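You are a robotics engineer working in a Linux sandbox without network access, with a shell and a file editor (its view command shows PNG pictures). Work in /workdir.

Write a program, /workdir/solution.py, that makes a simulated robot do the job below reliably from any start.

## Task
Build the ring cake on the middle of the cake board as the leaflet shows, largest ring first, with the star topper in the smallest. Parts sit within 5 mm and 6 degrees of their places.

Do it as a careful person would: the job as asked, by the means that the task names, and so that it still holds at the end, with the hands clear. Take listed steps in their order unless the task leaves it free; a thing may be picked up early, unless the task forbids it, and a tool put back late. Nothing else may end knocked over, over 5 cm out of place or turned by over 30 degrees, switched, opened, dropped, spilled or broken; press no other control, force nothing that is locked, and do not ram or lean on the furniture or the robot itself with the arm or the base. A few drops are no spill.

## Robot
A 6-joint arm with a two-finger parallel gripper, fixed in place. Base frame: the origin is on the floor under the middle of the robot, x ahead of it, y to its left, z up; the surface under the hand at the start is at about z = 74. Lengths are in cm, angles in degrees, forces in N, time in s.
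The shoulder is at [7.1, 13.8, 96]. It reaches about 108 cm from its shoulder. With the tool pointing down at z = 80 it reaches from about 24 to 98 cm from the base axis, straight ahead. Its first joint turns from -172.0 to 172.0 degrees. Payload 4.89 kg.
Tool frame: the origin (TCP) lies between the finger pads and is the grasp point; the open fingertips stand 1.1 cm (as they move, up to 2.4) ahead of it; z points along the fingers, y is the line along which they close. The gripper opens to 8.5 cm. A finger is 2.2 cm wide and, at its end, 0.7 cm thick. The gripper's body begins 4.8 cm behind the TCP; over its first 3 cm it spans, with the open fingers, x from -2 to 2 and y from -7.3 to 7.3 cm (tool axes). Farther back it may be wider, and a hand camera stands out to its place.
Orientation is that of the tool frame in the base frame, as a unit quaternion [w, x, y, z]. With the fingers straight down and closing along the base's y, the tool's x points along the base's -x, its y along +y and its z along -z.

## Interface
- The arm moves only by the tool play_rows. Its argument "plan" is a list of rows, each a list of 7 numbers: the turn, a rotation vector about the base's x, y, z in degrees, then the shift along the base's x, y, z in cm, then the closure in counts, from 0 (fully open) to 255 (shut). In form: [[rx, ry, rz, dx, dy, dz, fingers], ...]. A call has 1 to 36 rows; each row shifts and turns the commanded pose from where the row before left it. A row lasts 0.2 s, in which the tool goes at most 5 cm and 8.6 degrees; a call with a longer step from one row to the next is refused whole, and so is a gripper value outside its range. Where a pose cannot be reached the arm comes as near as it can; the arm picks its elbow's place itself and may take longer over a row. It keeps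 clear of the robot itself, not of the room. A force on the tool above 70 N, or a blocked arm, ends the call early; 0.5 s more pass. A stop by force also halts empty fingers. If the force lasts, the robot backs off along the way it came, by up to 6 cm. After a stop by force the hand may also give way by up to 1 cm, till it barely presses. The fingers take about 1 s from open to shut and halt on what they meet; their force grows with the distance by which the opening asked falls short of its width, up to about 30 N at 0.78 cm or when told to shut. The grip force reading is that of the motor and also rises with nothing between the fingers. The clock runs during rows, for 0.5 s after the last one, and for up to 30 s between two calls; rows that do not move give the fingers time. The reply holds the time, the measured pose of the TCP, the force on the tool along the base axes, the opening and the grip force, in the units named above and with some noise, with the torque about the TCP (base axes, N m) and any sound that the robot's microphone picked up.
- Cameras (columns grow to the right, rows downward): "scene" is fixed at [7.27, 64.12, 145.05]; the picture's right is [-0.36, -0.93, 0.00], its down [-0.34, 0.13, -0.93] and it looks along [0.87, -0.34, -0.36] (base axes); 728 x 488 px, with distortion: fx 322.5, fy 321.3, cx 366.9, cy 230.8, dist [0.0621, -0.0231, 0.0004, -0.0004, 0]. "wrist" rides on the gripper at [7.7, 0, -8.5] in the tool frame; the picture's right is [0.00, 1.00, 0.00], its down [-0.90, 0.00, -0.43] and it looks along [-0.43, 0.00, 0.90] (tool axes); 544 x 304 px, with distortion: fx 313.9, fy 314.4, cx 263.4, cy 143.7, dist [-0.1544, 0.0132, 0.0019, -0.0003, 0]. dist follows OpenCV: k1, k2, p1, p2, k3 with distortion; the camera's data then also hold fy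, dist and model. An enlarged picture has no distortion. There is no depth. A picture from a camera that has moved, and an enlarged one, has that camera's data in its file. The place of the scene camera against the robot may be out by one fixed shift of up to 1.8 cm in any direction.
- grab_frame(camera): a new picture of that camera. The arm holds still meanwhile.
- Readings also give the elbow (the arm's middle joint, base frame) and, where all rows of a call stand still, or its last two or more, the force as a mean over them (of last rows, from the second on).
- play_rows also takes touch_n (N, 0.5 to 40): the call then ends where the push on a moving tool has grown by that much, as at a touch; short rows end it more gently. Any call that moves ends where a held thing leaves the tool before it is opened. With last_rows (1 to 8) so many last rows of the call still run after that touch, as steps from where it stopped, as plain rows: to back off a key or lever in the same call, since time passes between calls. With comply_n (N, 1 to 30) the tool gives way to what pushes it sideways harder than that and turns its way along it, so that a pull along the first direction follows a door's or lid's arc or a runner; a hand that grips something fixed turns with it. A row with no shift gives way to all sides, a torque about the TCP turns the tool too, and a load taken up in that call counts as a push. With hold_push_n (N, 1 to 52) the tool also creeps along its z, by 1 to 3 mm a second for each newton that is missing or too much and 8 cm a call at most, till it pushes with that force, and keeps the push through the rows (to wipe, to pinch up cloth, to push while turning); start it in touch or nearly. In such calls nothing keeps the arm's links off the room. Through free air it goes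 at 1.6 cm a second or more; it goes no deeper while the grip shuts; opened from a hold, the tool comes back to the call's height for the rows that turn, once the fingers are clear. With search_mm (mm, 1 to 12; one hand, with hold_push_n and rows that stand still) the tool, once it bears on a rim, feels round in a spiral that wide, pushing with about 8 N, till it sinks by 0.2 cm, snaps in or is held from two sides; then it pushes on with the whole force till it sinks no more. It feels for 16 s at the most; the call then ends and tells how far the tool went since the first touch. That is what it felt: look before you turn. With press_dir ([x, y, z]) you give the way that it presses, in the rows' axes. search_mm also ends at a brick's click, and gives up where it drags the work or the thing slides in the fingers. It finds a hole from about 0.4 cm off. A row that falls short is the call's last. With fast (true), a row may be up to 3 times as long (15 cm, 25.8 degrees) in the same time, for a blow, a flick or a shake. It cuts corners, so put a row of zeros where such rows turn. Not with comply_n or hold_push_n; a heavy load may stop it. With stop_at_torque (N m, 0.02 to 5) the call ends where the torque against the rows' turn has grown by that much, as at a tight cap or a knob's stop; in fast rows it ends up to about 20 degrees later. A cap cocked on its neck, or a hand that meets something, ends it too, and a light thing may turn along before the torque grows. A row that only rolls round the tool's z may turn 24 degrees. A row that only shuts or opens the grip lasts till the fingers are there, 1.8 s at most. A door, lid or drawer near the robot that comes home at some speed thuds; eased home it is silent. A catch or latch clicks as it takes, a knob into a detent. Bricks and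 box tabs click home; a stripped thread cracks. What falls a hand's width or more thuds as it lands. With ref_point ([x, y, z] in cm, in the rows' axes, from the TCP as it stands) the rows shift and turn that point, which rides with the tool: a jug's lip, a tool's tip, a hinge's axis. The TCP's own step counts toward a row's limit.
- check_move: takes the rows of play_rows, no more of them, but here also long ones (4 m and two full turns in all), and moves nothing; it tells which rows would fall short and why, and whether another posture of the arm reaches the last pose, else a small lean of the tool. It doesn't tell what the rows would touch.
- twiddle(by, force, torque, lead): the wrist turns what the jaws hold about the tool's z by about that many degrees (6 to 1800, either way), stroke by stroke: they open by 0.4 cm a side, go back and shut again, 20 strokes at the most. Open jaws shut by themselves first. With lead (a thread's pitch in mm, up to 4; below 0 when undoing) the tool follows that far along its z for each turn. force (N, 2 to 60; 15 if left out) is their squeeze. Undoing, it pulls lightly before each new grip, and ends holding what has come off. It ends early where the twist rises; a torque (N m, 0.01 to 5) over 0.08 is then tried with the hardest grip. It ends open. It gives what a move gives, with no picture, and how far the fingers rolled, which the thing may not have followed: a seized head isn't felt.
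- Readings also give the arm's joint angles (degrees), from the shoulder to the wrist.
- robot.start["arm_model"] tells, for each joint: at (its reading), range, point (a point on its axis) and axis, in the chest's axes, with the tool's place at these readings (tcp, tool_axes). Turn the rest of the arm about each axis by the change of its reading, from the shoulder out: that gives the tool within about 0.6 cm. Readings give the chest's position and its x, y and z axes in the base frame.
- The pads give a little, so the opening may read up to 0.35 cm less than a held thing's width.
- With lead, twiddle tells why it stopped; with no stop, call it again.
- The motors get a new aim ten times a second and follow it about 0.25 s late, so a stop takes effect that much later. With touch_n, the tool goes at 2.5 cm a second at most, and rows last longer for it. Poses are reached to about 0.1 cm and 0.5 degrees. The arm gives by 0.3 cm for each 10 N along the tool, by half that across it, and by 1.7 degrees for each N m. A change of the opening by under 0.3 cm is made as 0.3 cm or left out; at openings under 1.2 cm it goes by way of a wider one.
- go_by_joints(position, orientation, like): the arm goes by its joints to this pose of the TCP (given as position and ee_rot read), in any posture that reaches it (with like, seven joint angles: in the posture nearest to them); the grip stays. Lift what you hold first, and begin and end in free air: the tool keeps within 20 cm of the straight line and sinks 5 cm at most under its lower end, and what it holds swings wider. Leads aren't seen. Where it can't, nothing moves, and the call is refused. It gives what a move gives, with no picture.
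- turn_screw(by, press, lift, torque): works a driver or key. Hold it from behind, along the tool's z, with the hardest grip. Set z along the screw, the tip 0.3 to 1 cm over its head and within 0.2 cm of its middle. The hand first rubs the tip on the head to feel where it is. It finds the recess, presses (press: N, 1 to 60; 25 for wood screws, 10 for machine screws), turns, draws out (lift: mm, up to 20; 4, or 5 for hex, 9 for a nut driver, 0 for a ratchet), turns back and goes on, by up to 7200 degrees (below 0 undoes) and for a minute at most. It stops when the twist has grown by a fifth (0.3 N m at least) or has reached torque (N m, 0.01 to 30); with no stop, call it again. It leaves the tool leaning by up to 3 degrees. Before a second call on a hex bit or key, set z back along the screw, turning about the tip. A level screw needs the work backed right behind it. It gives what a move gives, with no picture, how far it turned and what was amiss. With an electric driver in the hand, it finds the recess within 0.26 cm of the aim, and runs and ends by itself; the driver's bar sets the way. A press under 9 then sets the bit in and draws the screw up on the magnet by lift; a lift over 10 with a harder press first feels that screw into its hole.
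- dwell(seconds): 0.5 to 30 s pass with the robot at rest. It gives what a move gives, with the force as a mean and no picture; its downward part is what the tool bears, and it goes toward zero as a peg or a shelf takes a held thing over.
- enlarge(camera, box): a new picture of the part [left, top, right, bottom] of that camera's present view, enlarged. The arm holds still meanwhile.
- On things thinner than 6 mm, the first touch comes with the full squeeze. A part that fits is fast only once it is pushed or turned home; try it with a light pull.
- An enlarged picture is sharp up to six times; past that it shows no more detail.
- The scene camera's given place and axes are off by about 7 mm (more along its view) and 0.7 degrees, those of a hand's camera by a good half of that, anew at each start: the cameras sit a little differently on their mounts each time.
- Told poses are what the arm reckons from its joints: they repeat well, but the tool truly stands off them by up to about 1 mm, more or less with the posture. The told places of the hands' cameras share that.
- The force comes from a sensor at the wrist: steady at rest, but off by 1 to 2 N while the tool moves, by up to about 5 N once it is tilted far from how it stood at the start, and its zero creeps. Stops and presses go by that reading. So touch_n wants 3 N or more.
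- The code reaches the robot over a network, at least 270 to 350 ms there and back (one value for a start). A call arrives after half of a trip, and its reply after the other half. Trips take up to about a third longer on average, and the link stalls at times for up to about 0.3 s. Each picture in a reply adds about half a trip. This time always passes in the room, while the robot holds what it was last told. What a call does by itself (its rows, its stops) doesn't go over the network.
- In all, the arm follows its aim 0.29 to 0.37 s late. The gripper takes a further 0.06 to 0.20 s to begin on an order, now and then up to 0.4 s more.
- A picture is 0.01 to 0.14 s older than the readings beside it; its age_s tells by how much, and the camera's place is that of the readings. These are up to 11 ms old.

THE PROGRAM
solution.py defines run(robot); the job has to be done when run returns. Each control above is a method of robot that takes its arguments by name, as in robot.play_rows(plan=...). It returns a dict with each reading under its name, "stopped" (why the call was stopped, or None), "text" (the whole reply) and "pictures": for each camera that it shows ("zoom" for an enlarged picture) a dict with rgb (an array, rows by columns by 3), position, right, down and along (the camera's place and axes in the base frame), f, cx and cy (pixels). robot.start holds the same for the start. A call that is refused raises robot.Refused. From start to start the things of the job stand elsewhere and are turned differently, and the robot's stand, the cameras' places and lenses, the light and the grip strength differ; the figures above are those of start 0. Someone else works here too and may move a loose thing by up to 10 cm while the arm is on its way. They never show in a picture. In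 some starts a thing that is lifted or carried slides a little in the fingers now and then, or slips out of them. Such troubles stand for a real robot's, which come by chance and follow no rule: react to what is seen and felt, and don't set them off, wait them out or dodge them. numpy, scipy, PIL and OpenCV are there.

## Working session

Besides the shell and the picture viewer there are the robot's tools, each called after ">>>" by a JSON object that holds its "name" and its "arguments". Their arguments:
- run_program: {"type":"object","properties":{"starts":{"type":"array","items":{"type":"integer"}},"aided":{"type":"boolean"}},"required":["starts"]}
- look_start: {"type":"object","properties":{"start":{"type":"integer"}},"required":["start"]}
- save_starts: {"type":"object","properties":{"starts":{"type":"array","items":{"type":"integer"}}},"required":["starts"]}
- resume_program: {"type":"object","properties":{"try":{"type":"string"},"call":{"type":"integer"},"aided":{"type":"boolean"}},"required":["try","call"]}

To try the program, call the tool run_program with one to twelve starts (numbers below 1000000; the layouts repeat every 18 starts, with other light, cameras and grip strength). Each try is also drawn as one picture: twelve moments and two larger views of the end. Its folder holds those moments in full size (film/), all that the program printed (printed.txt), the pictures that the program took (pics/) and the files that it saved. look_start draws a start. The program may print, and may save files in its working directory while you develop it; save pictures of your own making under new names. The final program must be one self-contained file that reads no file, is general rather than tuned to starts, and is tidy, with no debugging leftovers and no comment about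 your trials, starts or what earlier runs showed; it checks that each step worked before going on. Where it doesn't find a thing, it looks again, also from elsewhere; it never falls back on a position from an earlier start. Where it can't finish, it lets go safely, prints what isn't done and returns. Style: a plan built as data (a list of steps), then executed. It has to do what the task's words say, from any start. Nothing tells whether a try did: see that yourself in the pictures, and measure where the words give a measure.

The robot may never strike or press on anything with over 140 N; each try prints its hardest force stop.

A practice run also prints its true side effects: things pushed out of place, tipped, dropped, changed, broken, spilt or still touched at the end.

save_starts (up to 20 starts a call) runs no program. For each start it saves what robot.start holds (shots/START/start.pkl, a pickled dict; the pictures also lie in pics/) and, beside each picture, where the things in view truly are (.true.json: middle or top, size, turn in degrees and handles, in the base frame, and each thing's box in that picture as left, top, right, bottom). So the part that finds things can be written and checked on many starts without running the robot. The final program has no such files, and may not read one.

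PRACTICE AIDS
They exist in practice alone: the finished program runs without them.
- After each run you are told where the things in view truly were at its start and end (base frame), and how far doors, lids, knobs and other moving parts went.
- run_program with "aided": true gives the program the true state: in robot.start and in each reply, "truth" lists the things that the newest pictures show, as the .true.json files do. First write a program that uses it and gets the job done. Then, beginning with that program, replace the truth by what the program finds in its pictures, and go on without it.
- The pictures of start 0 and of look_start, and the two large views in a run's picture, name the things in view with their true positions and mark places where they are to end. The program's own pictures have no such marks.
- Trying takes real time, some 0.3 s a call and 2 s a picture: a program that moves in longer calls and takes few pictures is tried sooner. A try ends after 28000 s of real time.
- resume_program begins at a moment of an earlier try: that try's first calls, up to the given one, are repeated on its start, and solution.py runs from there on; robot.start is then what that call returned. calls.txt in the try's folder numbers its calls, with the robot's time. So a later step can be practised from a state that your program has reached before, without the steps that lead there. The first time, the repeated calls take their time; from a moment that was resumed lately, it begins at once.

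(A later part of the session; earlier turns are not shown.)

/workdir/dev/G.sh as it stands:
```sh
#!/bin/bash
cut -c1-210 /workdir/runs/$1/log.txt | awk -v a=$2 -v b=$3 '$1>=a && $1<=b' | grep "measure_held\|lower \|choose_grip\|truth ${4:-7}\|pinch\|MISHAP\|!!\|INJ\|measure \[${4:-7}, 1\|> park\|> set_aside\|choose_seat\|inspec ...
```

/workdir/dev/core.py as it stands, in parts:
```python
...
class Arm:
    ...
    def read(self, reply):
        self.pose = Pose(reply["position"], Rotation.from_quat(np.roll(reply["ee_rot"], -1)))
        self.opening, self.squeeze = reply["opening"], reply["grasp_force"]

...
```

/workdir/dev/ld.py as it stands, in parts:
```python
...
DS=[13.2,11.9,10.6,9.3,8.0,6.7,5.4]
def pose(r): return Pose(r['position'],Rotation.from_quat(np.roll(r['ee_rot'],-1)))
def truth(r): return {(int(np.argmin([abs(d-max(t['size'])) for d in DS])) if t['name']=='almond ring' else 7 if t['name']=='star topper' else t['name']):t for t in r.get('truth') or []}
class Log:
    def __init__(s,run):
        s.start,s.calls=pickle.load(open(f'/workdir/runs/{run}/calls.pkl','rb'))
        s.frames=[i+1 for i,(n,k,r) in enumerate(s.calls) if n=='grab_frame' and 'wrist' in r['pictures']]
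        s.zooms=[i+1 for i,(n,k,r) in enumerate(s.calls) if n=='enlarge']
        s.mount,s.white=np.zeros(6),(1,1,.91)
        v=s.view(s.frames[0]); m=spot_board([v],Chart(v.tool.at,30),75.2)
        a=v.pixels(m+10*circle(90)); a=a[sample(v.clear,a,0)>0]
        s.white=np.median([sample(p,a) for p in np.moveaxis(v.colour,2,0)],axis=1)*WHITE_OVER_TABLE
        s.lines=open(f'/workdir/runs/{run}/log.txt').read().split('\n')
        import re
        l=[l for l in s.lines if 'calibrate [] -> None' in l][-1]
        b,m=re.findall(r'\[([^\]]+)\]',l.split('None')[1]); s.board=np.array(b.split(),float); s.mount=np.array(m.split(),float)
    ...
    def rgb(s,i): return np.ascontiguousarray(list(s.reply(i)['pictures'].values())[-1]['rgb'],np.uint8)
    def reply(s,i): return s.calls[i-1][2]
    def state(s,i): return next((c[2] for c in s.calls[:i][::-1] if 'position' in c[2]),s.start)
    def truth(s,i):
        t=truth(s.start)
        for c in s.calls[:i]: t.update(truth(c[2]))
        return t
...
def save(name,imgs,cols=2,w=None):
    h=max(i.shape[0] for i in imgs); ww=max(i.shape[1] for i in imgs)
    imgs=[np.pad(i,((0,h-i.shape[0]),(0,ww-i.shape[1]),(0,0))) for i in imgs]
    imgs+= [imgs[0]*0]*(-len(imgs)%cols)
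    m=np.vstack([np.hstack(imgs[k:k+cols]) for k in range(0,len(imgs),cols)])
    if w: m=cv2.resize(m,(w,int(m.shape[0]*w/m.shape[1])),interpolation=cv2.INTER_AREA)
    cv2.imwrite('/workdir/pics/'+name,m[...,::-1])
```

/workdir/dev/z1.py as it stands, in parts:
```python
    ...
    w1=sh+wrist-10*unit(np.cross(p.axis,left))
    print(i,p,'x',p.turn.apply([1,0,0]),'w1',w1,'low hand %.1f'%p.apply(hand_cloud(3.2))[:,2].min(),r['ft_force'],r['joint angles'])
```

>>> {"name": "run_program", "arguments": {"starts": [38,40,42,43,44,45,47,55], "aided": true}}

```text
start 38: the program ran to its end; ended at 1871 s after 923 calls; force stops 0; side effects: none; picture: runs/029_start38/film.png
truly, at the start (base frame, cm): cake board middle [85.0, -13.0, 74.6], turned -90.0 degrees; almond ring middle [92.8, 6.7, 74.7], turned -9.0 degrees; almond ring middle [90.2, -35.8, 74.7], turned 3.0 degrees; almond ring middle [73.0, -30.5, 74.7], turned 62.0 degrees; almond ring middle [76.4, 4.7, 74.7], turned 114.0 degrees; almond ring middle [68.0, -16.0, 74.7], turned 124.0 degrees; almond ring middle [71.5, 17.4, 74.7], turned -88.0 degrees; almond ring middle [65.2, -3.8, 74.7], turned 177.0 degrees; star topper middle [78.5, -47.5, 78.0], turned 168.0 degrees
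truly, at the end (base frame, cm): cake board middle [87.3, -19.7, 74.6], turned -90.0 degrees; almond ring middle [87.3, -19.7, 75.9], turned -10.0 degrees; almond ring middle [87.3, -19.7, 77.4], turned 4.0 degrees; almond ring middle [87.2, -19.7, 78.9], turned 61.0 degrees; almond ring middle [87.3, -19.7, 80.4], turned 114.0 degrees; almond ring middle [87.3, -19.7, 81.9], turned 124.0 degrees; almond ring middle [87.2, -19.7, 83.4], turned -89.0 degrees; almond ring middle [87.3, -19.9, 84.9], turned 117.0 degrees; star topper middle [102.4, -21.4, 75.1], turned 65.0 degrees; topper rest middle [79.5, -40.2, 74.8], turned 0.0 degrees
truly, parts that move: brown carton back bottom flap turns from 90 (shut) to 0 (open) degrees: 0 at the start, 0 to 0 on the way, 0 at the end; brown carton back wall turns from 90 (shut) to 0 (open) degrees: 178 at the start, 178 to 178 on the way, 178 at the end; brown carton back top flap turns from 90 (shut) to 0 (open) degrees: 0 at the start, 0 to 0 on the way, 0 at the end; brown carton right wall turns from 90 (shut) to 0 (open) degrees: 2 at the start, 2 to 2 on the way, 2 at the end; brown carton right top flap turns from 90 (shut) to 0 (open) degrees: -0 at the start, -0 to -0 on the way, -0 at the end; brown carton right bottom flap turns from 90 (shut) to 0 (open) degrees: -0 at the start, -0 to -0 on the way, -0 at the end
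Could not set again 2: there is no room or reach for the hand. Not done: set again 2; topple 3; set again 3; topple 4; set again 4; take the hand away.
takes 15 ['calibrate@22:the board was not seen to stay in place', 'OK0.10', 'INJ r13 t103', 'OK0.10', 'INJ r16 t103', 'OK0.20', 'INJ r15 t103', 'set_aside[7]@619:there is no room or reach for the hand', 'set_aside[7]@651:there is no room or reach for the hand', 'set_aside[7]@683:there is no room or reach for the hand', 'set_aside[7]@715:there is no room or reach for the hand', 'set_aside[7]@747:there is no room or reach for the hand', 'set_aside[7]@779:there is no room or reach for the hand', 'set_aside[7]@811:there is no room or reach for the hand', 'set_aside[7]@843:there is no room or reach for the hand', 'set_aside[7]@875:there is no room or reach for the hand', 'set_aside[7]@917:there is no room or reach for the hand'] 2100s

start 40: the program ran to its end; ended at 1547 s after 877 calls; force stops 0; side effects: none; picture: runs/029_start40/film.png
truly, at the start (base frame, cm): cake board middle [70.0, -8.0, 74.6], turned -90.0 degrees; almond ring middle [73.5, 12.7, 74.7], turned -7.0 degrees; almond ring middle [74.1, -27.7, 74.7], turned 33.0 degrees; almond ring middle [58.0, -25.5, 74.7], turned 62.0 degrees; almond ring middle [58.5, 10.6, 74.7], turned 93.0 degrees; almond ring middle [53.0, -11.0, 74.7], turned 124.0 degrees; almond ring middle [60.0, 22.2, 74.7], turned -172.0 degrees; almond ring middle [55.4, 0.2, 74.7], turned -144.0 degrees; star topper middle [67.1, -41.9, 78.0], turned -161.0 degrees; topper rest middle [64.5, -35.2, 74.8], turned 0.0 degrees
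truly, at the end (base frame, cm): cake board middle [70.0, -8.0, 74.6], turned -90.0 degrees; almond ring middle [70.2, -7.9, 75.9], turned -5.0 degrees; almond ring middle [74.6, -16.3, 76.3], turned 32.0 degrees; almond ring middle [79.3, -26.0, 74.7], turned 69.0 degrees; almond ring middle [70.2, -7.9, 75.9], turned 89.0 degrees; almond ring middle [53.0, -11.0, 74.7], turned 124.0 degrees; almond ring middle [60.0, 22.2, 74.7], turned -172.0 degrees; almond ring middle [55.4, 0.2, 74.7], turned -144.0 degrees; star topper middle [67.1, -41.9, 78.0], turned -161.0 degrees; topper rest middle [64.5, -35.2, 74.8], turned 0.0 degrees; leaflet middle [95.3, -2.5, 87.3], turned -95.0 degrees
truly, parts that move: brown carton right wall turns from 90 (shut) to 0 (open) degrees: 2 at the start, 2 to 2 on the way, 2 at the end; brown carton back top flap turns from 90 (shut) to 0 (open) degrees: 0 at the start, 0 to 0 on the way, 0 at the end; brown carton right bottom flap turns from 90 (shut) to 0 (open) degrees: -0 at the start, -0 to -0 on the way, -0 at the end; brown carton back wall turns from 90 (shut) to 0 (open) degrees: 178 at the start, 178 to 178 on the way, 178 at the end; brown carton back bottom flap turns from 90 (shut) to 0 (open) degrees: 0 at the start, 0 to 0 on the way, 0 at the end
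Could not stack ring 4: there is no room or reach for the hand. Not done: stack ring 4; stack ring 5; stack ring 6; stack ring 7; set the star topper; topple 0; set again 0; topple 1; set again 1; topple 2; set again 2; topple 3; set again 3; topple 4; set again 4; take the hand away.
takes 7 ['play@182:stopped in row 14: the held thing left t', 'pinch[2.05]@269:the fingers found nothing to hold', 'build[3]@317:the part is not to be seen', 'pinch[2.05]@435:the fingers found nothing to hold', 'pinch[2.05]@535:the fingers found nothing to hold', 'set_aside[3]@599:there is no room or reach for the hand', 'set_aside[3]@663:there is no room or reach for the hand', 'set_aside[3]@727:there is no room or reach for the hand', 'set_aside[3]@807:there is no room or reach for the hand', 'set_aside[3]@871:there is no room or reach for the hand'] 1787s

start 42: the program ran to its end; ended at 2341 s after 1209 calls; force stops 0; side effects: rc star on the floor; picture: runs/029_start42/film.png
truly, at the start (base frame, cm): cake board middle [79.1, -11.9, 74.6], turned -88.0 degrees; almond ring middle [83.8, 10.6, 74.7], turned 1.0 degrees; almond ring middle [83.5, -31.5, 74.7], turned 31.0 degrees; almond ring middle [68.0, -30.5, 74.7], turned 62.0 degrees; almond ring middle [65.4, 4.9, 74.7], turned 89.0 degrees; almond ring middle [63.0, -16.0, 74.7], turned 124.0 degrees; almond ring middle [65.0, 16.0, 74.7], turned 88.0 degrees; almond ring middle [65.5, -5.4, 74.7], turned -161.0 degrees; star topper middle [66.2, -45.6, 78.0], turned -71.0 degrees; red tape gun middle [75.4, 30.0, 76.9], turned 0.0 degrees
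truly, at the end (base frame, cm): cake board middle [79.1, -11.9, 74.6], turned -88.0 degrees; almond ring middle [79.2, -11.9, 75.9], turned 1.0 degrees; almond ring middle [79.2, -11.9, 77.4], turned 31.0 degrees; almond ring middle [79.2, -12.0, 78.9], turned 61.0 degrees; almond ring middle [79.2, -12.0, 80.4], turned 90.0 degrees; almond ring middle [79.2, -12.0, 81.9], turned 125.0 degrees; almond ring middle [79.3, -11.9, 83.4], turned 89.0 degrees; almond ring middle [79.2, -12.0, 84.9], turned -161.0 degrees; topper rest middle [74.5, -40.2, 74.8], turned 0.0 degrees; leaflet middle [106.6, -14.4, 87.3], turned -82.0 degrees
truly, parts that move: brown carton right bottom flap turns from 90 (shut) to 0 (open) degrees: -0 at the start, -0 to -0 on the way, -0 at the end; brown carton right wall turns from 90 (shut) to 0 (open) degrees: 2 at the start, 2 to 2 on the way, 2 at the end; brown carton back bottom flap turns from 90 (shut) to 0 (open) degrees: 0 at the start, 0 to 0 on the way, 0 at the end; brown carton back wall turns from 90 (shut) to 0 (open) degrees: 178 at the start, 178 to 178 on the way, 178 at the end; brown carton back top flap turns from 90 (shut) to 0 (open) degrees: 0 at the start, 0 to 0 on the way, 0 at the end; brown carton right top flap turns from 90 (shut) to 0 (open) degrees: -0 at the start, -0 to -0 on the way, -0 at the end
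Could not set again 3: the part is not to be seen. Not done: set again 3; topple 4; set again 4; take the hand away.
takes 23 ['OK0.14', 'INJ r17 t103', 'OK0.22', 'INJ r15 t33', 'OK0.28', 'INJ r26 t103', 'OK0.22', 'INJ r23 t41', 'build[7]@915:the part is not to be seen', 'build[7]@947:the part is not to be seen', 'build[7]@979:the part is not to be seen', 'build[7]@1011:the part is not to be seen', 'build[7]@1043:the part is not to be seen', 'build[7]@1075:the part is not to be seen', 'build[7]@1107:the part is not to be seen', 'build[7]@1139:the part is not to be seen', 'build[7]@1171:the part is not to be seen', 'build[7]@1203:the part is not to be seen'] 2575s

start 43: the program ran to its end; ended at 2145 s after 1109 calls; force stops 0; side effects: none; picture: runs/029_start43/film.png
truly, at the start (base frame, cm): cake board middle [79.1, -17.2, 74.6], turned -97.0 degrees; almond ring middle [79.9, 1.0, 74.7], turned 6.0 degrees; almond ring middle [80.5, -37.3, 74.7], turned 24.0 degrees; almond ring middle [59.2, -38.5, 74.7], turned 56.0 degrees; almond ring middle [63.0, -1.5, 74.7], turned 93.0 degrees; almond ring middle [60.8, -21.6, 74.7], turned 125.0 degrees; almond ring middle [60.0, 10.4, 74.7], turned 159.0 degrees; almond ring middle [57.0, -11.5, 74.7], turned -174.0 degrees; star topper middle [67.3, -52.6, 78.0], turned -97.0 degrees
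truly, at the end (base frame, cm): cake board middle [79.1, -17.2, 74.6], turned -97.0 degrees; almond ring middle [79.2, -17.2, 75.9], turned 6.0 degrees; almond ring middle [79.2, -17.2, 77.4], turned 24.0 degrees; almond ring middle [79.1, -17.2, 78.9], turned 56.0 degrees; almond ring middle [79.2, -17.1, 80.4], turned 81.0 degrees; almond ring middle [79.1, -17.2, 81.9], turned 126.0 degrees; almond ring middle [79.3, -17.2, 83.4], turned 162.0 degrees; almond ring middle [79.2, -17.1, 84.9], turned -175.0 degrees; star topper middle [92.2, -12.9, 75.1], turned -179.0 degrees; topper rest middle [69.5, -45.2, 74.8], turned 0.0 degrees; leaflet middle [103.0, -21.7, 87.3], turned -95.0 degrees
truly, parts that move: brown carton right wall turns from 90 (shut) to 0 (open) degrees: 2 at the start, 2 to 2 on the way, 2 at the end; brown carton right bottom flap turns from 90 (shut) to 0 (open) degrees: -0 at the start, -0 to -0 on the way, -0 at the end; brown carton right top flap turns from 90 (shut) to 0 (open) degrees: -0 at the start, -0 to -0 on the way, -0 at the end; brown carton back bottom flap turns from 90 (shut) to 0 (open) degrees: 0 at the start, 0 to 0 on the way, 0 at the end; brown carton back wall turns from 90 (shut) to 0 (open) degrees: 178 at the start, 178 to 178 on the way, 178 at the end; brown carton back top flap turns from 90 (shut) to 0 (open) degrees: 0 at the start, 0 to 0 on the way, 0 at the end
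Could not set again 3: there is no room or reach for the hand. Not done: set again 3; topple 4; set again 4; take the hand away.
takes 20 ['play@174:stopped in row 6: the held thing left th', 'OK0.10', 'INJ r15 t40', 'OK0.22', 'INJ r14 t82', 'set_aside[7]@537:there is no room or reach for the hand', 'OK0.36', 'INJ r18 t103', 'OK0.36', 'INJ r14 t103', 'set_aside[7]@789:there is no room or reach for the hand', 'set_aside[7]@821:there is no room or reach for the hand', 'set_aside[7]@879:there is no room or reach for the hand', 'set_aside[7]@911:there is no room or reach for the hand', 'set_aside[7]@943:there is no room or reach for the hand', 'set_aside[7]@975:there is no room or reach for the hand', 'set_aside[7]@1007:there is no room or reach for the hand', 'set_aside[7]@1039:there is no room or reach for the hand', 'set_aside[7]@1071:there is no room or reach for the hand', 'set_aside[7]@1103:there is no room or reach for the hand'] 2439s

start 44: the program ran to its end; ended at 1548 s after 769 calls; force stops 0; side effects: none; picture: runs/029_start44/film.png
truly, at the start (base frame, cm): cake board middle [77.9, -22.2, 74.6], turned -86.0 degrees; almond ring middle [79.7, -4.7, 74.7], turned 0.0 degrees; almond ring middle [82.0, -43.1, 74.7], turned -8.0 degrees; almond ring middle [63.0, -40.5, 74.7], turned 62.0 degrees; almond ring middle [59.5, -7.1, 74.7], turned 92.0 degrees; almond ring middle [58.0, -26.0, 74.7], turned 124.0 degrees; almond ring middle [61.8, 5.0, 74.7], turned 139.0 degrees; almond ring middle [54.9, -16.4, 74.7], turned -178.0 degrees; star topper middle [62.3, -58.2, 78.0], turned -94.0 degrees
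truly, at the end (base frame, cm): cake board middle [77.9, -22.2, 74.6], turned -86.0 degrees; almond ring middle [78.1, -22.1, 75.9], turned 0.0 degrees; almond ring middle [78.0, -22.2, 77.4], turned -7.0 degrees; almond ring middle [78.1, -22.2, 78.9], turned 61.0 degrees; almond ring middle [78.0, -22.1, 80.4], turned 93.0 degrees; almond ring middle [78.0, -22.2, 81.9], turned 125.0 degrees; almond ring middle [78.0, -22.1, 83.4], turned 125.0 degrees; almond ring middle [78.0, -22.2, 84.9], turned -179.0 degrees; star topper middle [92.4, -16.8, 76.8], turned 92.0 degrees; topper rest middle [69.5, -50.2, 74.8], turned 0.0 degrees; leaflet middle [102.8, -16.1, 87.3], turned -88.0 degrees
truly, parts that move: brown carton right wall turns from 90 (shut) to 0 (open) degrees: 2 at the start, 2 to 2 on the way, 2 at the end; brown carton right top flap turns from 90 (shut) to 0 (open) degrees: -0 at the start, -0 to -0 on the way, -0 at the end; brown carton right bottom flap turns from 90 (shut) to 0 (open) degrees: -0 at the start, -0 to -0 on the way, -0 at the end; brown carton back wall turns from 90 (shut) to 0 (open) degrees: 178 at the start, 178 to 178 on the way, 178 at the end; brown carton back bottom flap turns from 90 (shut) to 0 (open) degrees: 0 at the start, 0 to 0 on the way, 0 at the end; brown carton back top flap turns from 90 (shut) to 0 (open) degrees: 0 at the start, 0 to 0 on the way, 0 at the end
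Could not set again 1: there is no room or reach for the hand. Not done: set again 1; topple 2; set again 2; topple 3; set again 3; topple 4; set again 4; take the hand away.
takes 12 ['OK0.00', 'INJ r23 t82', 'OK0.10', 'INJ r15 t58', 'set_aside[7]@475:there is no room or reach for the hand', 'set_aside[7]@507:there is no room or reach for the hand', 'set_aside[7]@539:there is no room or reach for the hand', 'set_aside[7]@571:there is no room or reach for the hand', 'set_aside[7]@603:there is no room or reach for the hand', 'set_aside[7]@635:there is no room or reach for the hand', 'set_aside[7]@667:there is no room or reach for the hand', 'set_aside[7]@699:there is no room or reach for the hand', 'set_aside[7]@731:there is no room or reach for the hand', 'set_aside[7]@763:there is no room or reach for the hand'] 1810s

start 45: the program ran to its end; ended at 2285 s after 1149 calls; force stops 0; side effects: none; picture: runs/029_start45/film.png
truly, at the start (base frame, cm): cake board middle [80.4, -12.5, 74.6], turned -91.0 degrees; almond ring middle [87.8, 6.1, 74.7], turned -18.0 degrees; almond ring middle [83.6, -32.0, 74.7], turned 30.0 degrees; almond ring middle [66.2, -30.8, 74.7], turned 86.0 degrees; almond ring middle [68.0, 3.5, 74.7], turned 93.0 degrees; almond ring middle [64.4, -16.7, 74.7], turned 122.0 degrees; almond ring middle [63.7, 14.6, 74.7], turned 137.0 degrees; almond ring middle [66.5, -6.2, 74.7], turned -166.0 degrees; star topper middle [77.4, -48.9, 78.0], turned 59.0 degrees; red tape gun middle [75.4, 30.0, 76.9], turned 0.0 degrees
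truly, at the end (base frame, cm): cake board middle [80.4, -12.5, 74.6], turned -91.0 degrees; almond ring middle [80.4, -12.5, 75.9], turned -46.0 degrees; almond ring middle [80.6, -12.3, 77.4], turned 31.0 degrees; almond ring middle [80.4, -12.6, 78.9], turned 61.0 degrees; almond ring middle [80.4, -12.6, 80.4], turned 92.0 degrees; almond ring middle [80.4, -12.6, 81.9], turned 122.0 degrees; almond ring middle [80.5, -12.6, 83.4], turned 137.0 degrees; almond ring middle [80.3, -12.6, 84.9], turned -165.0 degrees; star topper middle [80.3, -12.5, 88.5], turned 89.0 degrees; topper rest middle [74.5, -40.2, 74.8], turned 0.0 degrees
truly, parts that move: brown carton right wall turns from 90 (shut) to 0 (open) degrees: 2 at the start, 2 to 2 on the way, 2 at the end; brown carton right bottom flap turns from 90 (shut) to 0 (open) degrees: -0 at the start, -0 to -0 on the way, -0 at the end; brown carton back bottom flap turns from 90 (shut) to 0 (open) degrees: 0 at the start, 0 to 0 on the way, 0 at the end; brown carton back wall turns from 90 (shut) to 0 (open) degrees: 178 at the start, 178 to 178 on the way, 178 at the end; brown carton back top flap turns from 90 (shut) to 0 (open) degrees: 0 at the start, 0 to 0 on the way, 0 at the end
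The ring cake is built.
takes 26 ['play@79:stopped in row 10: the held thing left t', 'play@220:stopped in row 12: the held thing left t', 'OK0.22', 'INJ r11 t103', 'set_aside[7]@592:there is no room or reach for the hand', 'OK0.22', 'INJ r21 t103', 'OK0.32', 'INJ r18 t103', 'OK0.14', 'INJ r15 t103', 'OK0.10'] 2578s

start 47: the program ran to its end; ended at 1960 s after 984 calls; force stops 0; side effects: none; picture: runs/029_start47/film.png
truly, at the start (base frame, cm): cake board middle [40.3, -51.6, 74.6], turned -135.0 degrees; almond ring middle [56.9, -41.6, 74.7], turned -43.0 degrees; almond ring middle [33.1, -73.8, 74.7], turned 8.0 degrees; almond ring middle [21.3, -56.0, 74.7], turned 32.0 degrees; almond ring middle [42.9, -31.5, 74.7], turned 45.0 degrees; almond ring middle [26.2, -41.7, 74.7], turned 79.0 degrees; almond ring middle [50.6, -22.5, 74.7], turned 122.0 degrees; almond ring middle [34.6, -36.6, 74.7], turned 141.0 degrees; star topper middle [23.5, -82.2, 78.0], turned -3.0 degrees; topper rest middle [17.2, -67.0, 74.8], turned -45.0 degrees
truly, at the end (base frame, cm): cake board middle [38.6, -53.5, 74.6], turned -131.0 degrees; almond ring middle [38.6, -53.5, 75.9], turned -43.0 degrees; almond ring middle [38.7, -53.6, 77.4], turned 16.0 degrees; almond ring middle [38.7, -53.6, 78.9], turned 32.0 degrees; almond ring middle [38.7, -53.5, 80.4], turned 44.0 degrees; almond ring middle [38.7, -53.6, 81.9], turned 79.0 degrees; almond ring middle [38.7, -53.5, 83.4], turned 122.0 degrees; almond ring middle [38.6, -53.7, 84.9], turned 141.0 degrees; star topper middle [38.7, -53.8, 88.5], turned -135.0 degrees; topper rest middle [17.2, -67.0, 74.8], turned -45.0 degrees
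truly, parts that move: brown carton right bottom flap turns from 90 (shut) to 0 (open) degrees: -0 at the start, -0 to -0 on the way, -0 at the end; brown carton right wall turns from 90 (shut) to 0 (open) degrees: 2 at the start, 2 to 2 on the way, 2 at the end; brown carton back bottom flap turns from 90 (shut) to 0 (open) degrees: 0 at the start, 0 to 0 on the way, 0 at the end; brown carton back wall turns from 90 (shut) to 0 (open) degrees: 178 at the start, 178 to 178 on the way, 178 at the end; brown carton back top flap turns from 90 (shut) to 0 (open) degrees: 0 at the start, 0 to 0 on the way, 0 at the end
The ring cake is built.
takes 23 ['check_board@66:the board is not where it was', 'play@67:stopped in row 5: the held thing left th', 'play@161:stopped in row 8: the held thing left th', 'OK0.14', 'INJ r17 t103', 'play@524:stopped in row 18: the held thing left t', 'OK0.22', 'INJ r19 t38', 'OK0.22', 'INJ r19 t82', 'OK0.32', 'INJ r22 t103', 'OK0.32'] 2186s

start 55: the program ran to its end; ended at 2335 s after 1128 calls; force stops 0; side effects: none; picture: runs/029_start55/film.png
truly, at the start (base frame, cm): cake board middle [90.0, -18.0, 74.6], turned -90.0 degrees; almond ring middle [99.0, 0.6, 74.7], turned 176.0 degrees; almond ring middle [94.8, -37.5, 74.7], turned 29.0 degrees; almond ring middle [77.0, -33.7, 74.7], turned 94.0 degrees; almond ring middle [82.4, -1.5, 74.7], turned 96.0 degrees; almond ring middle [75.1, -20.0, 74.7], turned 96.0 degrees; almond ring middle [87.3, 12.8, 74.7], turned 6.0 degrees; almond ring middle [70.9, -7.6, 74.7], turned -166.0 degrees; star topper middle [76.0, -47.5, 78.0], turned -157.0 degrees
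truly, at the end (base frame, cm): cake board middle [90.0, -18.0, 74.6], turned -90.0 degrees; almond ring middle [89.9, -18.0, 75.9], turned 164.0 degrees; almond ring middle [90.0, -18.0, 77.4], turned 75.0 degrees; almond ring middle [90.1, -18.0, 78.9], turned 93.0 degrees; almond ring middle [90.0, -18.0, 80.4], turned 96.0 degrees; almond ring middle [90.0, -18.0, 81.9], turned 95.0 degrees; almond ring middle [90.1, -18.0, 83.4], turned 2.0 degrees; almond ring middle [90.2, -18.0, 84.9], turned -166.0 degrees; star topper middle [90.2, -18.0, 88.5], turned -90.0 degrees; topper rest middle [84.5, -45.2, 74.8], turned 0.0 degrees
truly, parts that move: brown carton right bottom flap turns from 90 (shut) to 0 (open) degrees: -0 at the start, -0 to -0 on the way, -0 at the end; brown carton back top flap turns from 90 (shut) to 0 (open) degrees: 0 at the start, 0 to 0 on the way, 0 at the end; brown carton back wall turns from 90 (shut) to 0 (open) degrees: 178 at the start, 178 to 178 on the way, 178 at the end; brown carton back bottom flap turns from 90 (shut) to 0 (open) degrees: 0 at the start, 0 to 0 on the way, 0 at the end; brown carton right wall turns from 90 (shut) to 0 (open) degrees: 2 at the start, 2 to 2 on the way, 2 at the end; brown carton right top flap turns from 90 (shut) to 0 (open) degrees: -0 at the start, -0 to -0 on the way, -0 at the end
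The ring cake is built.
takes 26 ['OK0.10', 'INJ r18 t103', 'OK0.14', 'INJ r19 t103', 'OK0.14', 'INJ r17 t103', 'play@804:stopped in row 8: the held thing left th', 'OK0.20', 'INJ r20 t38', 'OK0.20'] 2540s
```

```bash
cd /workdir; cut -c1-230 runs/029_start40/log.txt | awk '$1>=170 && $1<=600' | grep -v "^ *[0-9]* *[0-9]* *fit \|locate_board" | sed -E 's/ +/ /g; s/([0-9]\.[0-9]{2})[0-9]+/\1/g; s/; the commanded.*//' | grep -v "measure \[[456], 0\|measure \[[456]\]" | cut -c1-170 | head -90
```

```text
173 322 truth 3 [58.5, 10.7, 74.7] yaw 93.0 tilt 0
178 330 truth 3 [58.4, 10.6, 74.7] yaw 92.0 tilt 0
178 330 pinch [2.05, 5] -> None (1.43, 1.73, 13.7)
179 332 truth 3 [58.4, 10.6, 77.3] yaw 92.0 tilt 0
179 332 > bring_near [3]
179 332 choose_seat [] -> P([70.07 -8. 80.42] y0 t0.0) 
180 334 truth 3 [62.0, 4.8, 77.5] yaw 92.0 tilt 0
181 334 measure_held [] -> True ((3, P([-0.09 -3.58 2.14] y15 t0.0)), P([62.11 4.87 77.46] y-0 t0.2), 13.3)
181 334 choose_seat [] -> P([70.07 -8. 80.42] y0 t0.0) 
182 338 !! stopped in row 14: the held thing left the tool
182 338 truth 0 [70.2, -7.9, 75.9] yaw -5.0 tilt 0
182 338 truth 1 [74.4, -16.1, 76.4] yaw 33.0 tilt 17
182 338 truth 2 [79.0, -25.3, 75.5] yaw 70.0 tilt 9
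182 338 truth 3 [70.0, -7.1, 76.7] yaw 91.0 tilt 10
182 338 MISHAP in play: stopped in row 14: the held thing left the tool
182 338 > let_go []
188 349 > survey []
200 368 > search [7, 15]
210 385 measure [7, 1.0] -> (P([ 67.16 -41.85 77.97] y22 t0.1), 0.67) 
210 385 > search [3, 15]
226 410 measure [3, 1.0] -> (P([ 73.61 -17.98 77.72] y-0 t37.2), 0.17) 
226 410 > inspect_cake []
233 426 inspect_cake [] -> None 0:0.20 1:0.04 2:0.06 3:10.91 doubt [1, 2]
233 426 survey [] -> None [70.07 -8.02 75.17] -0.6 {0: P([70.26 -7.96 75.93] y0 t0.0), 1: P([70.11 -8.02 77.42] y0 t0.0), 2: P([70.1 -7.96 78.92] y-0 t0.5), 4: P([ 53.1 -
233 426 > build [3]
233 426 > set_aside [3]
233 426 choose_grip [3] -> Grip(tool=P([-3.09 2.5 2.27] y75 t40.0), width=2.05, opening=3.6, force=5) 
233 426 > take [3, 2.5]
269 494 MISHAP in pinch: the fingers found nothing to hold
269 494 > let_go []
272 501 > survey []
284 520 > search [7, -15]
294 537 measure [7, 1.0] -> (P([ 67.19 -41.86 77.97] y19 t0.2), 0.76) 
294 537 > search [3, -15]
310 563 measure [3, 1.0] -> (P([ 79.5 -26.01 75.87] y39 t18.7), 0.30) 
310 563 > inspect_cake []
317 577 measure [2, 1.0] -> (P([70.18 -9.4 78.94] y-0 t0.1), 0.04) 
317 577 measure [1, 1.0] -> (P([70.75 -8.18 77.39] y-0 t0.7), 0.12) 
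317 577 inspect_cake [] -> None 0:0.16 doubt []
317 577 survey [] -> None [70.07 -8. 75.17] -0.1 {0: P([70.21 -7.91 75.93] y0 t0.0), 4: P([ 53.08 -10.95 74.72] y-0 t0.1), 5: P([60.07 22.32 74.73] y0 t0.2), 6: P([55.52 
317 577 > build [3]
317 577 MISHAP in build: the part is not to be seen
317 577 > let_go []
320 585 > survey []
332 604 measure [2] -> (P([ 79.1 -25.4 75.33] y-0 t9.5), 0.46) 
332 604 > search [7, 0]
342 622 measure [7, 1.0] -> (P([ 67.16 -41.86 77.97] y-158 t0.1), 0.74) 
342 622 > search [3, 0]
358 648 measure [3, 1.0] -> (P([ 78.83 -25.03 75.94] y-40 t0.1), 0.17) 
358 648 > search [2, 0]
374 672 measure [2, 1.0] -> (P([ 74.03 -16.88 77.02] y-36 t23.4), 0.30) 
374 672 > search [1, 0]
390 698 measure [1, 1.0] -> (P([69.4 -8.69 77.41] y100 t0.3), 0.14) 
390 698 > inspect_cake []
397 713 inspect_cake [] -> None 0:0.21 2:9.90 doubt []
397 713 survey [] -> None [70.08 -8.01 75.17] -0.1 {0: P([70.26 -7.91 75.93] y0 t0.0), 4: P([ 53.08 -10.95 74.73] y-0 t0.1), 5: P([60.01 22.3 74.72] y-0 t0.2), 6: P([55.5
397 713 > build [3]
397 713 > set_aside [2]
397 713 choose_grip [2] -> Grip(tool=P([-4.15 -1.4 2.37] y-60 t20.0), width=2.05, opening=3.6, force=6) 
397 713 > take [2, 2.5]
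407 736 truth 1 [74.5, -16.1, 76.4] yaw 33.0 tilt 17
407 736 truth 2 [79.0, -25.4, 75.5] yaw 70.0 tilt 9
411 742 truth 2 [79.0, -25.4, 75.6] yaw 70.0 tilt 9
415 748 truth 1 [74.5, -16.1, 76.4] yaw 33.0 tilt 16
415 748 truth 2 [79.0, -25.4, 75.5] yaw 70.0 tilt 9
419 754 truth 1 [74.6, -16.1, 76.4] yaw 33.0 tilt 16
419 754 truth 2 [79.3, -26.0, 74.7] yaw 69.0 tilt 0
423 761 truth 1 [74.6, -16.2, 76.4] yaw 33.0 tilt 17
424 763 truth 1 [74.6, -16.2, 76.4] yaw 33.0 tilt 16
425 764 truth 1 [74.6, -16.3, 76.4] yaw 32.0 tilt 17
425 764 truth 3 [70.1, -7.2, 76.7] yaw 91.0 tilt 10
426 766 truth 1 [74.6, -16.3, 76.4] yaw 32.0 tilt 16
427 768 truth 1 [74.6, -16.3, 76.4] yaw 32.0 tilt 17
428 769 truth 1 [74.6, -16.3, 76.4] yaw 32.0 tilt 16
429 771 truth 1 [74.6, -16.3, 76.4] yaw 32.0 tilt 17
429 771 truth 3 [70.1, -7.2, 76.7] yaw 91.0 tilt 9
430 773 truth 1 [74.7, -16.2, 76.4] yaw 33.0 tilt 16
430 773 truth 3 [70.2, -7.9, 75.9] yaw 89.0 tilt 0
431 776 truth 1 [74.6, -16.3, 76.4] yaw 32.0 tilt 17
432 777 truth 1 [74.6, -16.3, 76.3] yaw 33.0 tilt 16
433 778 truth 1 [74.6, -16.3, 76.4] yaw 31.0 tilt 17
434 779 truth 1 [74.7, -16.3, 76.3] yaw 33.0 tilt 16
435 781 truth 1 [74.6, -16.3, 76.4] yaw 32.0 tilt 17
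435 781 MISHAP in pinch: the fingers found nothing to hold
435 781 > let_go []
436 782 truth 1 [74.6, -16.3, 76.3] yaw 32.0 tilt 16
438 789 > survey []
450 810 measure [2] -> (P([ 79.47 -25.92 74.71] y-0 t0.1), 0.49) 
450 810 > search [7, 0]
460 827 measure [7, 1.0] -> (P([ 67.17 -41.86 77.97] y22 t0.1), 0.75) 
```

View /workdir/runs/029_start40/film.png

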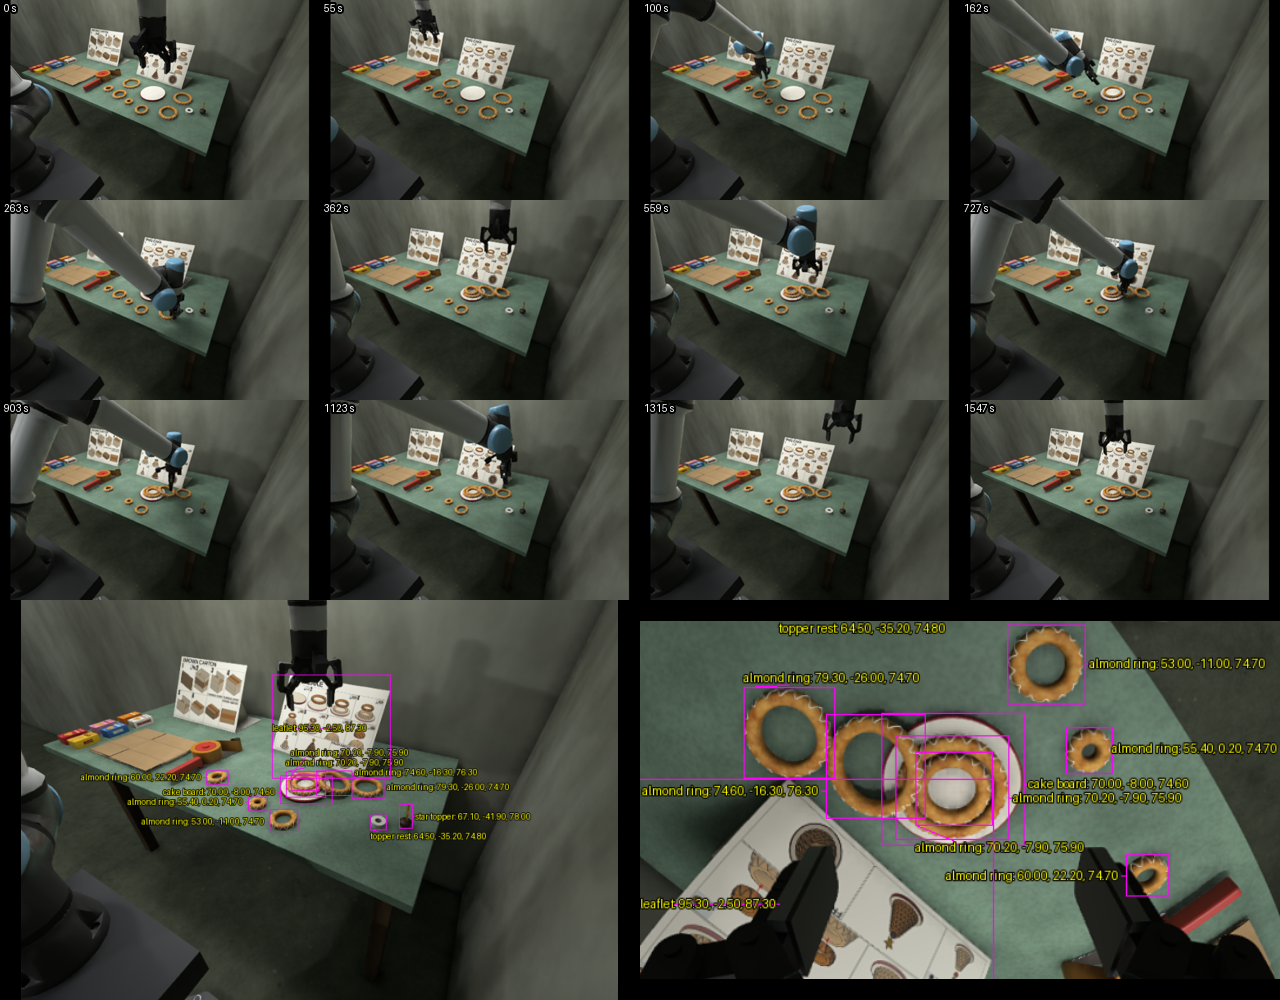

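```bash
cd /workdir/dev && cat > z7.py <<'E'
from ld import *
L=Log('029_start40')
for i in (179,180,181,182,183):
    n,k,r=L.calls[i-1]; print(i,n,{a:b for a,b in k.items() if a!='plan'})
    if 'plan' in k and i==182:
        p=pose(L.state(i-1)).at+np.cumsum(np.array(k['plan'])[:,3:6],0)
        for j,(a,row) in enumerate(zip(p,k['plan'])): print('  ',j+1,a,np.array(row[:3]))
        print(r['text'][:900])
    if 'position' in r: print('   ->',pose(r),r['opening'],r['grasp_force'],r['ft_force'])
    print('   ',{k:(t['centre'],t.get('tilt')) for k,t in truth(r).items() if k in (0,1,2,3)})
save('a.png',[L.rgb(181)]+[np.ascontiguousarray(p['rgb']) for p in L.reply(182).get('pictures',{}).values()],2)
E
python z7.py
```

```text
179 play_rows {}
   -> P([57.51 14.13 79.41] y15 t0.3) 1.73 13.7 [-0.3, -0.1, -0.3]
    {0: ([70.1, -7.9, 75.9], 0), 1: ([70.1, -8.0, 77.4], 0), 2: ([70.1, -8.0, 78.9], 0), 3: ([58.4, 10.6, 77.3], 0)}
180 play_rows {}
   -> P([61.1   8.31 79.59] y15 t0.3) 1.73 13.3 [0.1, 0.0, 0.4]
    {0: ([70.1, -7.9, 75.9], 0), 1: ([70.1, -8.0, 77.4], 0), 2: ([70.1, -8.0, 78.9], 0), 3: ([62.0, 4.8, 77.5], 0)}
181 grab_frame {'camera': 'wrist'}
    {0: ([70.1, -7.9, 75.9], 0), 1: ([70.1, -8.0, 77.4], 0), 2: ([70.1, -8.0, 78.9], 0), 3: ([62.0, 4.8, 77.5], 0)}
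182 play_rows {}
   1 [61.1   8.31 79.66] [ 0. -0.  0.]
   2 [61.43  7.77 81.05] [ 0.01 -0.01  0.  ]
   3 [61.76  7.24 82.44] [ 0.01 -0.01  0.  ]
   4 [62.09  6.7  83.83] [ 0.01 -0.01  0.  ]
   5 [62.09  6.7  83.83] [0. 0. 0.]
   6 [63.09  5.09 83.85] [ 0.01 -0.02  0.  ]
   7 [64.08  3.48 83.87] [ 0.01 -0.02  0.  ]
   8 [65.08  1.87 83.88] [ 0.01 -0.02  0.  ]
   9 [66.07  0.26 83.89] [ 0.01 -0.02  0.  ]
   10 [67.06 -1.35 83.9 ] [ 0.01 -0.02  0.  ]
   11 [68.06 -2.96 83.91] [ 0.01 -0.02  0.  ]
   12 [69.05 -4.57 83.91] [ 0.01 -0.02  0.  ]
   13 [69.05 -4.57 83.91] [0. 0. 0.]
   14 [69.05 -4.57 83.85] [ 0. -0.  0.]
clock: 338.4
position: [69.01, -4.56, 83.86]
ee_rot: [0.004, -0.131, 0.991, -0.002]
ft_force: [-0.1, -0.2, 0.6]
wrist_torque: [0.04, 0.01, 0.0]
opening: 1.28
grasp_force: 0.0
joint angles: [-16.4, 29.9, 0.0, 99.4, 129.8, 90.1, -31.3]
elbow: [26.49, -5.29, 132.79]
joints allow a turn about the tool's z of: [200.0, -140.0]
chest position: [0.0, 0.01, 95.99]
chest axes: [[1.0, 0.0, 0.0], [0.0, 1.0, 0.0], [0.0, 0.0, 1.0]]
stopped in row 14: the held thing left the tool; the commanded pose is now the measured one
   -> P([69.01 -4.56 83.86] y15 t0.5) 1.28 0.0 [-0.1, -0.2, 0.6]
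    {0: ([70.2, -7.9, 75.9], 0), 1: ([74.4, -16.1, 76.4], 17), 2: ([79.0, -25.3, 75.5], 9), 3: ([70.0, -7.1, 76.7], 10)}
183 play_rows {}
   -> P([69.01 -4.56 83.85] y15 t0.5) 1.28 0.1 [0.0, 0.0, 0.7]
    {0: ([70.2, -7.9, 75.9], 0), 1: ([74.4, -16.1, 76.4], 17), 2: ([79.0, -25.3, 75.5], 9), 3: ([70.0, -7.1, 76.7], 10)}
```

```bash
cd /workdir/dev && python - <<'E'
from ld import *
L=Log('029_start40')
rows=L.calls[181][1]['plan']
open('/workdir/solution.py','w').write('''
ROWS=%r
def show(r):
    print(r["position"], r["opening"], r["grasp_force"], r["ft_force"], r["wrist_torque"], r["stopped"], [(t["centre"], t.get("tilt")) for t in r.get("truth") or [] if t["name"]=="almond ring" and t["centre"][2]>75.2])
def run(robot):
    for a,b in ((0,4),(4,6),(6,7),(7,8),(8,9),(9,10),(10,12)):
        show(robot.play_rows(plan=ROWS[a:b]))
''' % rows)
E
cat /workdir/runs/029_start40/calls.txt | sed -n 178,186p | cut -c1-150
```

```text
178 329.8 s play_rows
179 331.7 s play_rows
180 333.8 s play_rows
181 334.2 s grab_frame
182 338.4 s play_rows
183 339.5 s play_rows
184 340.6 s play_rows
185 342.1 s play_rows
186 343.6 s play_rows
```

>>> {"name": "resume_program", "arguments": {"try": "029_start40", "call": 181, "aided": true}}

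```text
start 40: the program ran to its end; ended at 343 s after 7 calls; force stops 0; side effects: none; picture: runs/030_start40/film.png
truly, at the start (base frame, cm): cake board middle [70.0, -8.0, 74.6], turned -90.0 degrees; almond ring middle [73.5, 12.7, 74.7], turned -7.0 degrees; almond ring middle [74.1, -27.7, 74.7], turned 33.0 degrees; almond ring middle [58.0, -25.5, 74.7], turned 62.0 degrees; almond ring middle [58.5, 10.6, 74.7], turned 93.0 degrees; almond ring middle [53.0, -11.0, 74.7], turned 124.0 degrees; almond ring middle [60.0, 22.2, 74.7], turned -172.0 degrees; almond ring middle [55.4, 0.2, 74.7], turned -144.0 degrees; star topper middle [67.1, -41.9, 78.0], turned -161.0 degrees; topper rest middle [64.5, -35.2, 74.8], turned 0.0 degrees
truly, at the end (base frame, cm): cake board middle [70.0, -8.0, 74.6], turned -90.0 degrees; almond ring middle [70.1, -7.9, 75.9], turned -5.0 degrees; almond ring middle [70.1, -8.0, 77.4], turned 33.0 degrees; almond ring middle [70.1, -8.0, 78.9], turned 62.0 degrees; almond ring middle [62.6, 3.8, 74.7], turned 90.0 degrees; almond ring middle [53.0, -11.0, 74.7], turned 124.0 degrees; almond ring middle [60.0, 22.2, 74.7], turned -172.0 degrees; almond ring middle [55.4, 0.2, 74.7], turned -144.0 degrees; star topper middle [67.1, -41.9, 78.0], turned -161.0 degrees; leaflet middle [95.3, -2.5, 87.3], turned -95.0 degrees; topper rest middle [64.5, -35.2, 74.8], turned 0.0 degrees; red tape gun middle [65.4, 35.0, 76.9], turned 0.0 degrees
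truly, parts that move: brown carton right wall turns from 90 (shut) to 0 (open) degrees: 2 at the start, 2 to 2 on the way, 2 at the end; brown carton back top flap turns from 90 (shut) to 0 (open) degrees: 0 at the start, 0 to 0 on the way, 0 at the end; brown carton right bottom flap turns from 90 (shut) to 0 (open) degrees: -0 at the start, -0 to -0 on the way, -0 at the end; brown carton back wall turns from 90 (shut) to 0 (open) degrees: 178 at the start, 178 to 178 on the way, 178 at the end; brown carton back bottom flap turns from 90 (shut) to 0 (open) degrees: 0 at the start, 0 to 0 on the way, 0 at the end
[62.09, 6.73, 83.87] 1.28 0.1 [-0.1, 0.0, 0.5] [0.02, -0.01, -0.01] stopped in row 4: the held thing left the tool; the commanded pose is now the measured one [([70.1, -7.9, 75.9], 0), ([70.1, -8.0, 77.4], 0), ([70.1, -8.0, 78.9], 0)]
[63.07, 5.14, 83.87] 1.28 0.1 [-0.3, -0.2, 0.6] [0.03, -0.02, 0.01] None [([70.1, -7.9, 75.9], 0), ([70.1, -8.0, 77.4], 0), ([70.1, -8.0, 78.9], 0)]
[64.04, 3.47, 83.91] 1.28 0.0 [0.0, -0.5, 0.9] [0.07, 0.0, 0.01] None [([70.1, -7.9, 75.9], 0), ([70.1, -8.0, 77.4], 0), ([70.1, -8.0, 78.9], 0)]
[65.05, 1.86, 83.91] 1.28 0.0 [0.2, 0.1, 0.8] [-0.01, 0.03, 0.02] None [([70.1, -7.9, 75.9], 0), ([70.1, -8.0, 77.4], 0), ([70.1, -8.0, 78.9], 0)]
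[66.06, 0.32, 83.92] 1.28 0.0 [-0.1, -0.7, 0.5] [0.11, 0.0, 0.01] None [([70.1, -7.9, 75.9], 0), ([70.1, -8.0, 77.4], 0), ([70.1, -8.0, 78.9], 0)]
[67.05, -1.31, 83.93] 1.28 0.0 [0.1, -0.4, 0.3] [0.05, 0.02, 0.01] None [([70.1, -7.9, 75.9], 0), ([70.1, -8.0, 77.4], 0), ([70.1, -8.0, 78.9], 0)]
[69.02, -4.54, 83.9] 1.28 0.0 [-0.2, 0.0, 0.7] [0.01, -0.01, 0.01] None [([70.1, -7.9, 75.9], 0), ([70.1, -8.0, 77.4], 0), ([70.1, -8.0, 78.9], 0)]
```

```bash
cd /workdir && sed -i 's/for a,b in .*/for a,b in ((0,8),(8,9),(9,10),(10,12)):/' solution.py && tail -4 solution.py | cut -c1-200
```

```text
    print(r["position"], r["opening"], r["grasp_force"], r["ft_force"], r["wrist_torque"], r["stopped"], [(t["centre"], t.get("tilt")) for t in r.get("truth") or [] if t["name"]=="almond ring" and t["
def run(robot):
    for a,b in ((0,8),(8,9),(9,10),(10,12)):
        show(robot.play_rows(plan=ROWS[a:b]))
```

>>> {"name": "resume_program", "arguments": {"try": "029_start40", "call": 181, "aided": true}}

```text
start 40: the program ran to its end; ended at 340 s after 4 calls; force stops 0; side effects: none; picture: runs/031_start40/film.png
truly, at the start (base frame, cm): cake board middle [70.0, -8.0, 74.6], turned -90.0 degrees; almond ring middle [73.5, 12.7, 74.7], turned -7.0 degrees; almond ring middle [74.1, -27.7, 74.7], turned 33.0 degrees; almond ring middle [58.0, -25.5, 74.7], turned 62.0 degrees; almond ring middle [58.5, 10.6, 74.7], turned 93.0 degrees; almond ring middle [53.0, -11.0, 74.7], turned 124.0 degrees; almond ring middle [60.0, 22.2, 74.7], turned -172.0 degrees; almond ring middle [55.4, 0.2, 74.7], turned -144.0 degrees; star topper middle [67.1, -41.9, 78.0], turned -161.0 degrees; topper rest middle [64.5, -35.2, 74.8], turned 0.0 degrees
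truly, at the end (base frame, cm): cake board middle [70.0, -8.0, 74.6], turned -90.0 degrees; almond ring middle [70.1, -7.9, 75.9], turned -5.0 degrees; almond ring middle [70.1, -8.0, 77.4], turned 33.0 degrees; almond ring middle [70.1, -8.0, 78.9], turned 62.0 degrees; almond ring middle [62.7, 3.8, 74.7], turned 89.0 degrees; almond ring middle [53.0, -11.0, 74.7], turned 124.0 degrees; almond ring middle [60.0, 22.2, 74.7], turned -172.0 degrees; almond ring middle [55.4, 0.2, 74.7], turned -144.0 degrees; star topper middle [67.1, -41.9, 78.0], turned -161.0 degrees; leaflet middle [95.3, -2.5, 87.3], turned -95.0 degrees; red tape gun middle [65.4, 35.0, 76.9], turned 0.0 degrees; topper rest middle [64.5, -35.2, 74.8], turned 0.0 degrees
truly, parts that move: brown carton right wall turns from 90 (shut) to 0 (open) degrees: 2 at the start, 2 to 2 on the way, 2 at the end; brown carton back top flap turns from 90 (shut) to 0 (open) degrees: 0 at the start, 0 to 0 on the way, 0 at the end; brown carton right bottom flap turns from 90 (shut) to 0 (open) degrees: -0 at the start, -0 to -0 on the way, -0 at the end; brown carton back wall turns from 90 (shut) to 0 (open) degrees: 178 at the start, 178 to 178 on the way, 178 at the end; brown carton back bottom flap turns from 90 (shut) to 0 (open) degrees: 0 at the start, 0 to 0 on the way, 0 at the end
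[62.1, 6.73, 83.86] 1.28 0.1 [-0.2, -0.1, 0.4] [0.02, -0.02, -0.01] stopped in row 5: the held thing left the tool; the commanded pose is now the measured one [([70.1, -7.9, 75.9], 0), ([70.1, -8.0, 77.4], 0), ([70.1, -8.0, 78.9], 0)]
[63.08, 5.1, 83.87] 1.28 0.1 [-0.3, -0.5, 1.0] [0.07, -0.04, 0.01] None [([70.1, -7.9, 75.9], 0), ([70.1, -8.0, 77.4], 0), ([70.1, -8.0, 78.9], 0)]
[64.09, 3.48, 83.86] 1.28 0.0 [0.1, -0.1, 0.8] [0.01, 0.02, 0.0] None [([70.1, -7.9, 75.9], 0), ([70.1, -8.0, 77.4], 0), ([70.1, -8.0, 78.9], 0)]
[66.0, 0.23, 83.84] 1.28 0.0 [0.5, -0.2, 0.4] [0.03, 0.07, 0.0] None [([70.1, -7.9, 75.9], 0), ([70.1, -8.0, 77.4], 0), ([70.1, -8.0, 78.9], 0)]
```

```bash
cd /workdir && sed -i 's/for a,b in .*/for a,b in ((0,14),):/' solution.py
```

```text
(no output)
```

>>> {"name": "resume_program", "arguments": {"try": "029_start40", "call": 181, "aided": true}}

```text
start 40: the program ran to its end; ended at 338 s after 1 calls; force stops 0; side effects: none; picture: runs/032_start40/film.png
truly, at the start (base frame, cm): cake board middle [70.0, -8.0, 74.6], turned -90.0 degrees; almond ring middle [73.5, 12.7, 74.7], turned -7.0 degrees; almond ring middle [74.1, -27.7, 74.7], turned 33.0 degrees; almond ring middle [58.0, -25.5, 74.7], turned 62.0 degrees; almond ring middle [58.5, 10.6, 74.7], turned 93.0 degrees; almond ring middle [53.0, -11.0, 74.7], turned 124.0 degrees; almond ring middle [60.0, 22.2, 74.7], turned -172.0 degrees; almond ring middle [55.4, 0.2, 74.7], turned -144.0 degrees; star topper middle [67.1, -41.9, 78.0], turned -161.0 degrees; topper rest middle [64.5, -35.2, 74.8], turned 0.0 degrees
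truly, at the end (base frame, cm): cake board middle [70.0, -8.0, 74.6], turned -90.0 degrees; almond ring middle [70.1, -7.9, 75.9], turned -5.0 degrees; almond ring middle [70.1, -8.0, 77.4], turned 33.0 degrees; almond ring middle [70.1, -8.0, 78.9], turned 62.0 degrees; almond ring middle [69.8, -7.8, 80.4], turned 90.0 degrees; almond ring middle [53.0, -11.0, 74.7], turned 124.0 degrees; almond ring middle [60.0, 22.2, 74.7], turned -172.0 degrees; almond ring middle [55.4, 0.2, 74.7], turned -144.0 degrees; star topper middle [67.1, -41.9, 78.0], turned -161.0 degrees; leaflet middle [95.3, -2.5, 87.3], turned -95.0 degrees; topper rest middle [64.5, -35.2, 74.8], turned 0.0 degrees; red tape gun middle [65.4, 35.0, 76.9], turned 0.0 degrees
[69.11, -4.59, 83.85] 1.28 0.0 [0.1, -0.2, 0.5] [0.05, 0.02, 0.01] stopped in row 14: the held thing left the tool; the commanded pose is now the measured one [([70.1, -7.9, 75.9], 0), ([70.1, -8.0, 77.4], 0), ([70.1, -8.0, 78.9], 0), ([69.8, -7.8, 80.4], 0)]
```

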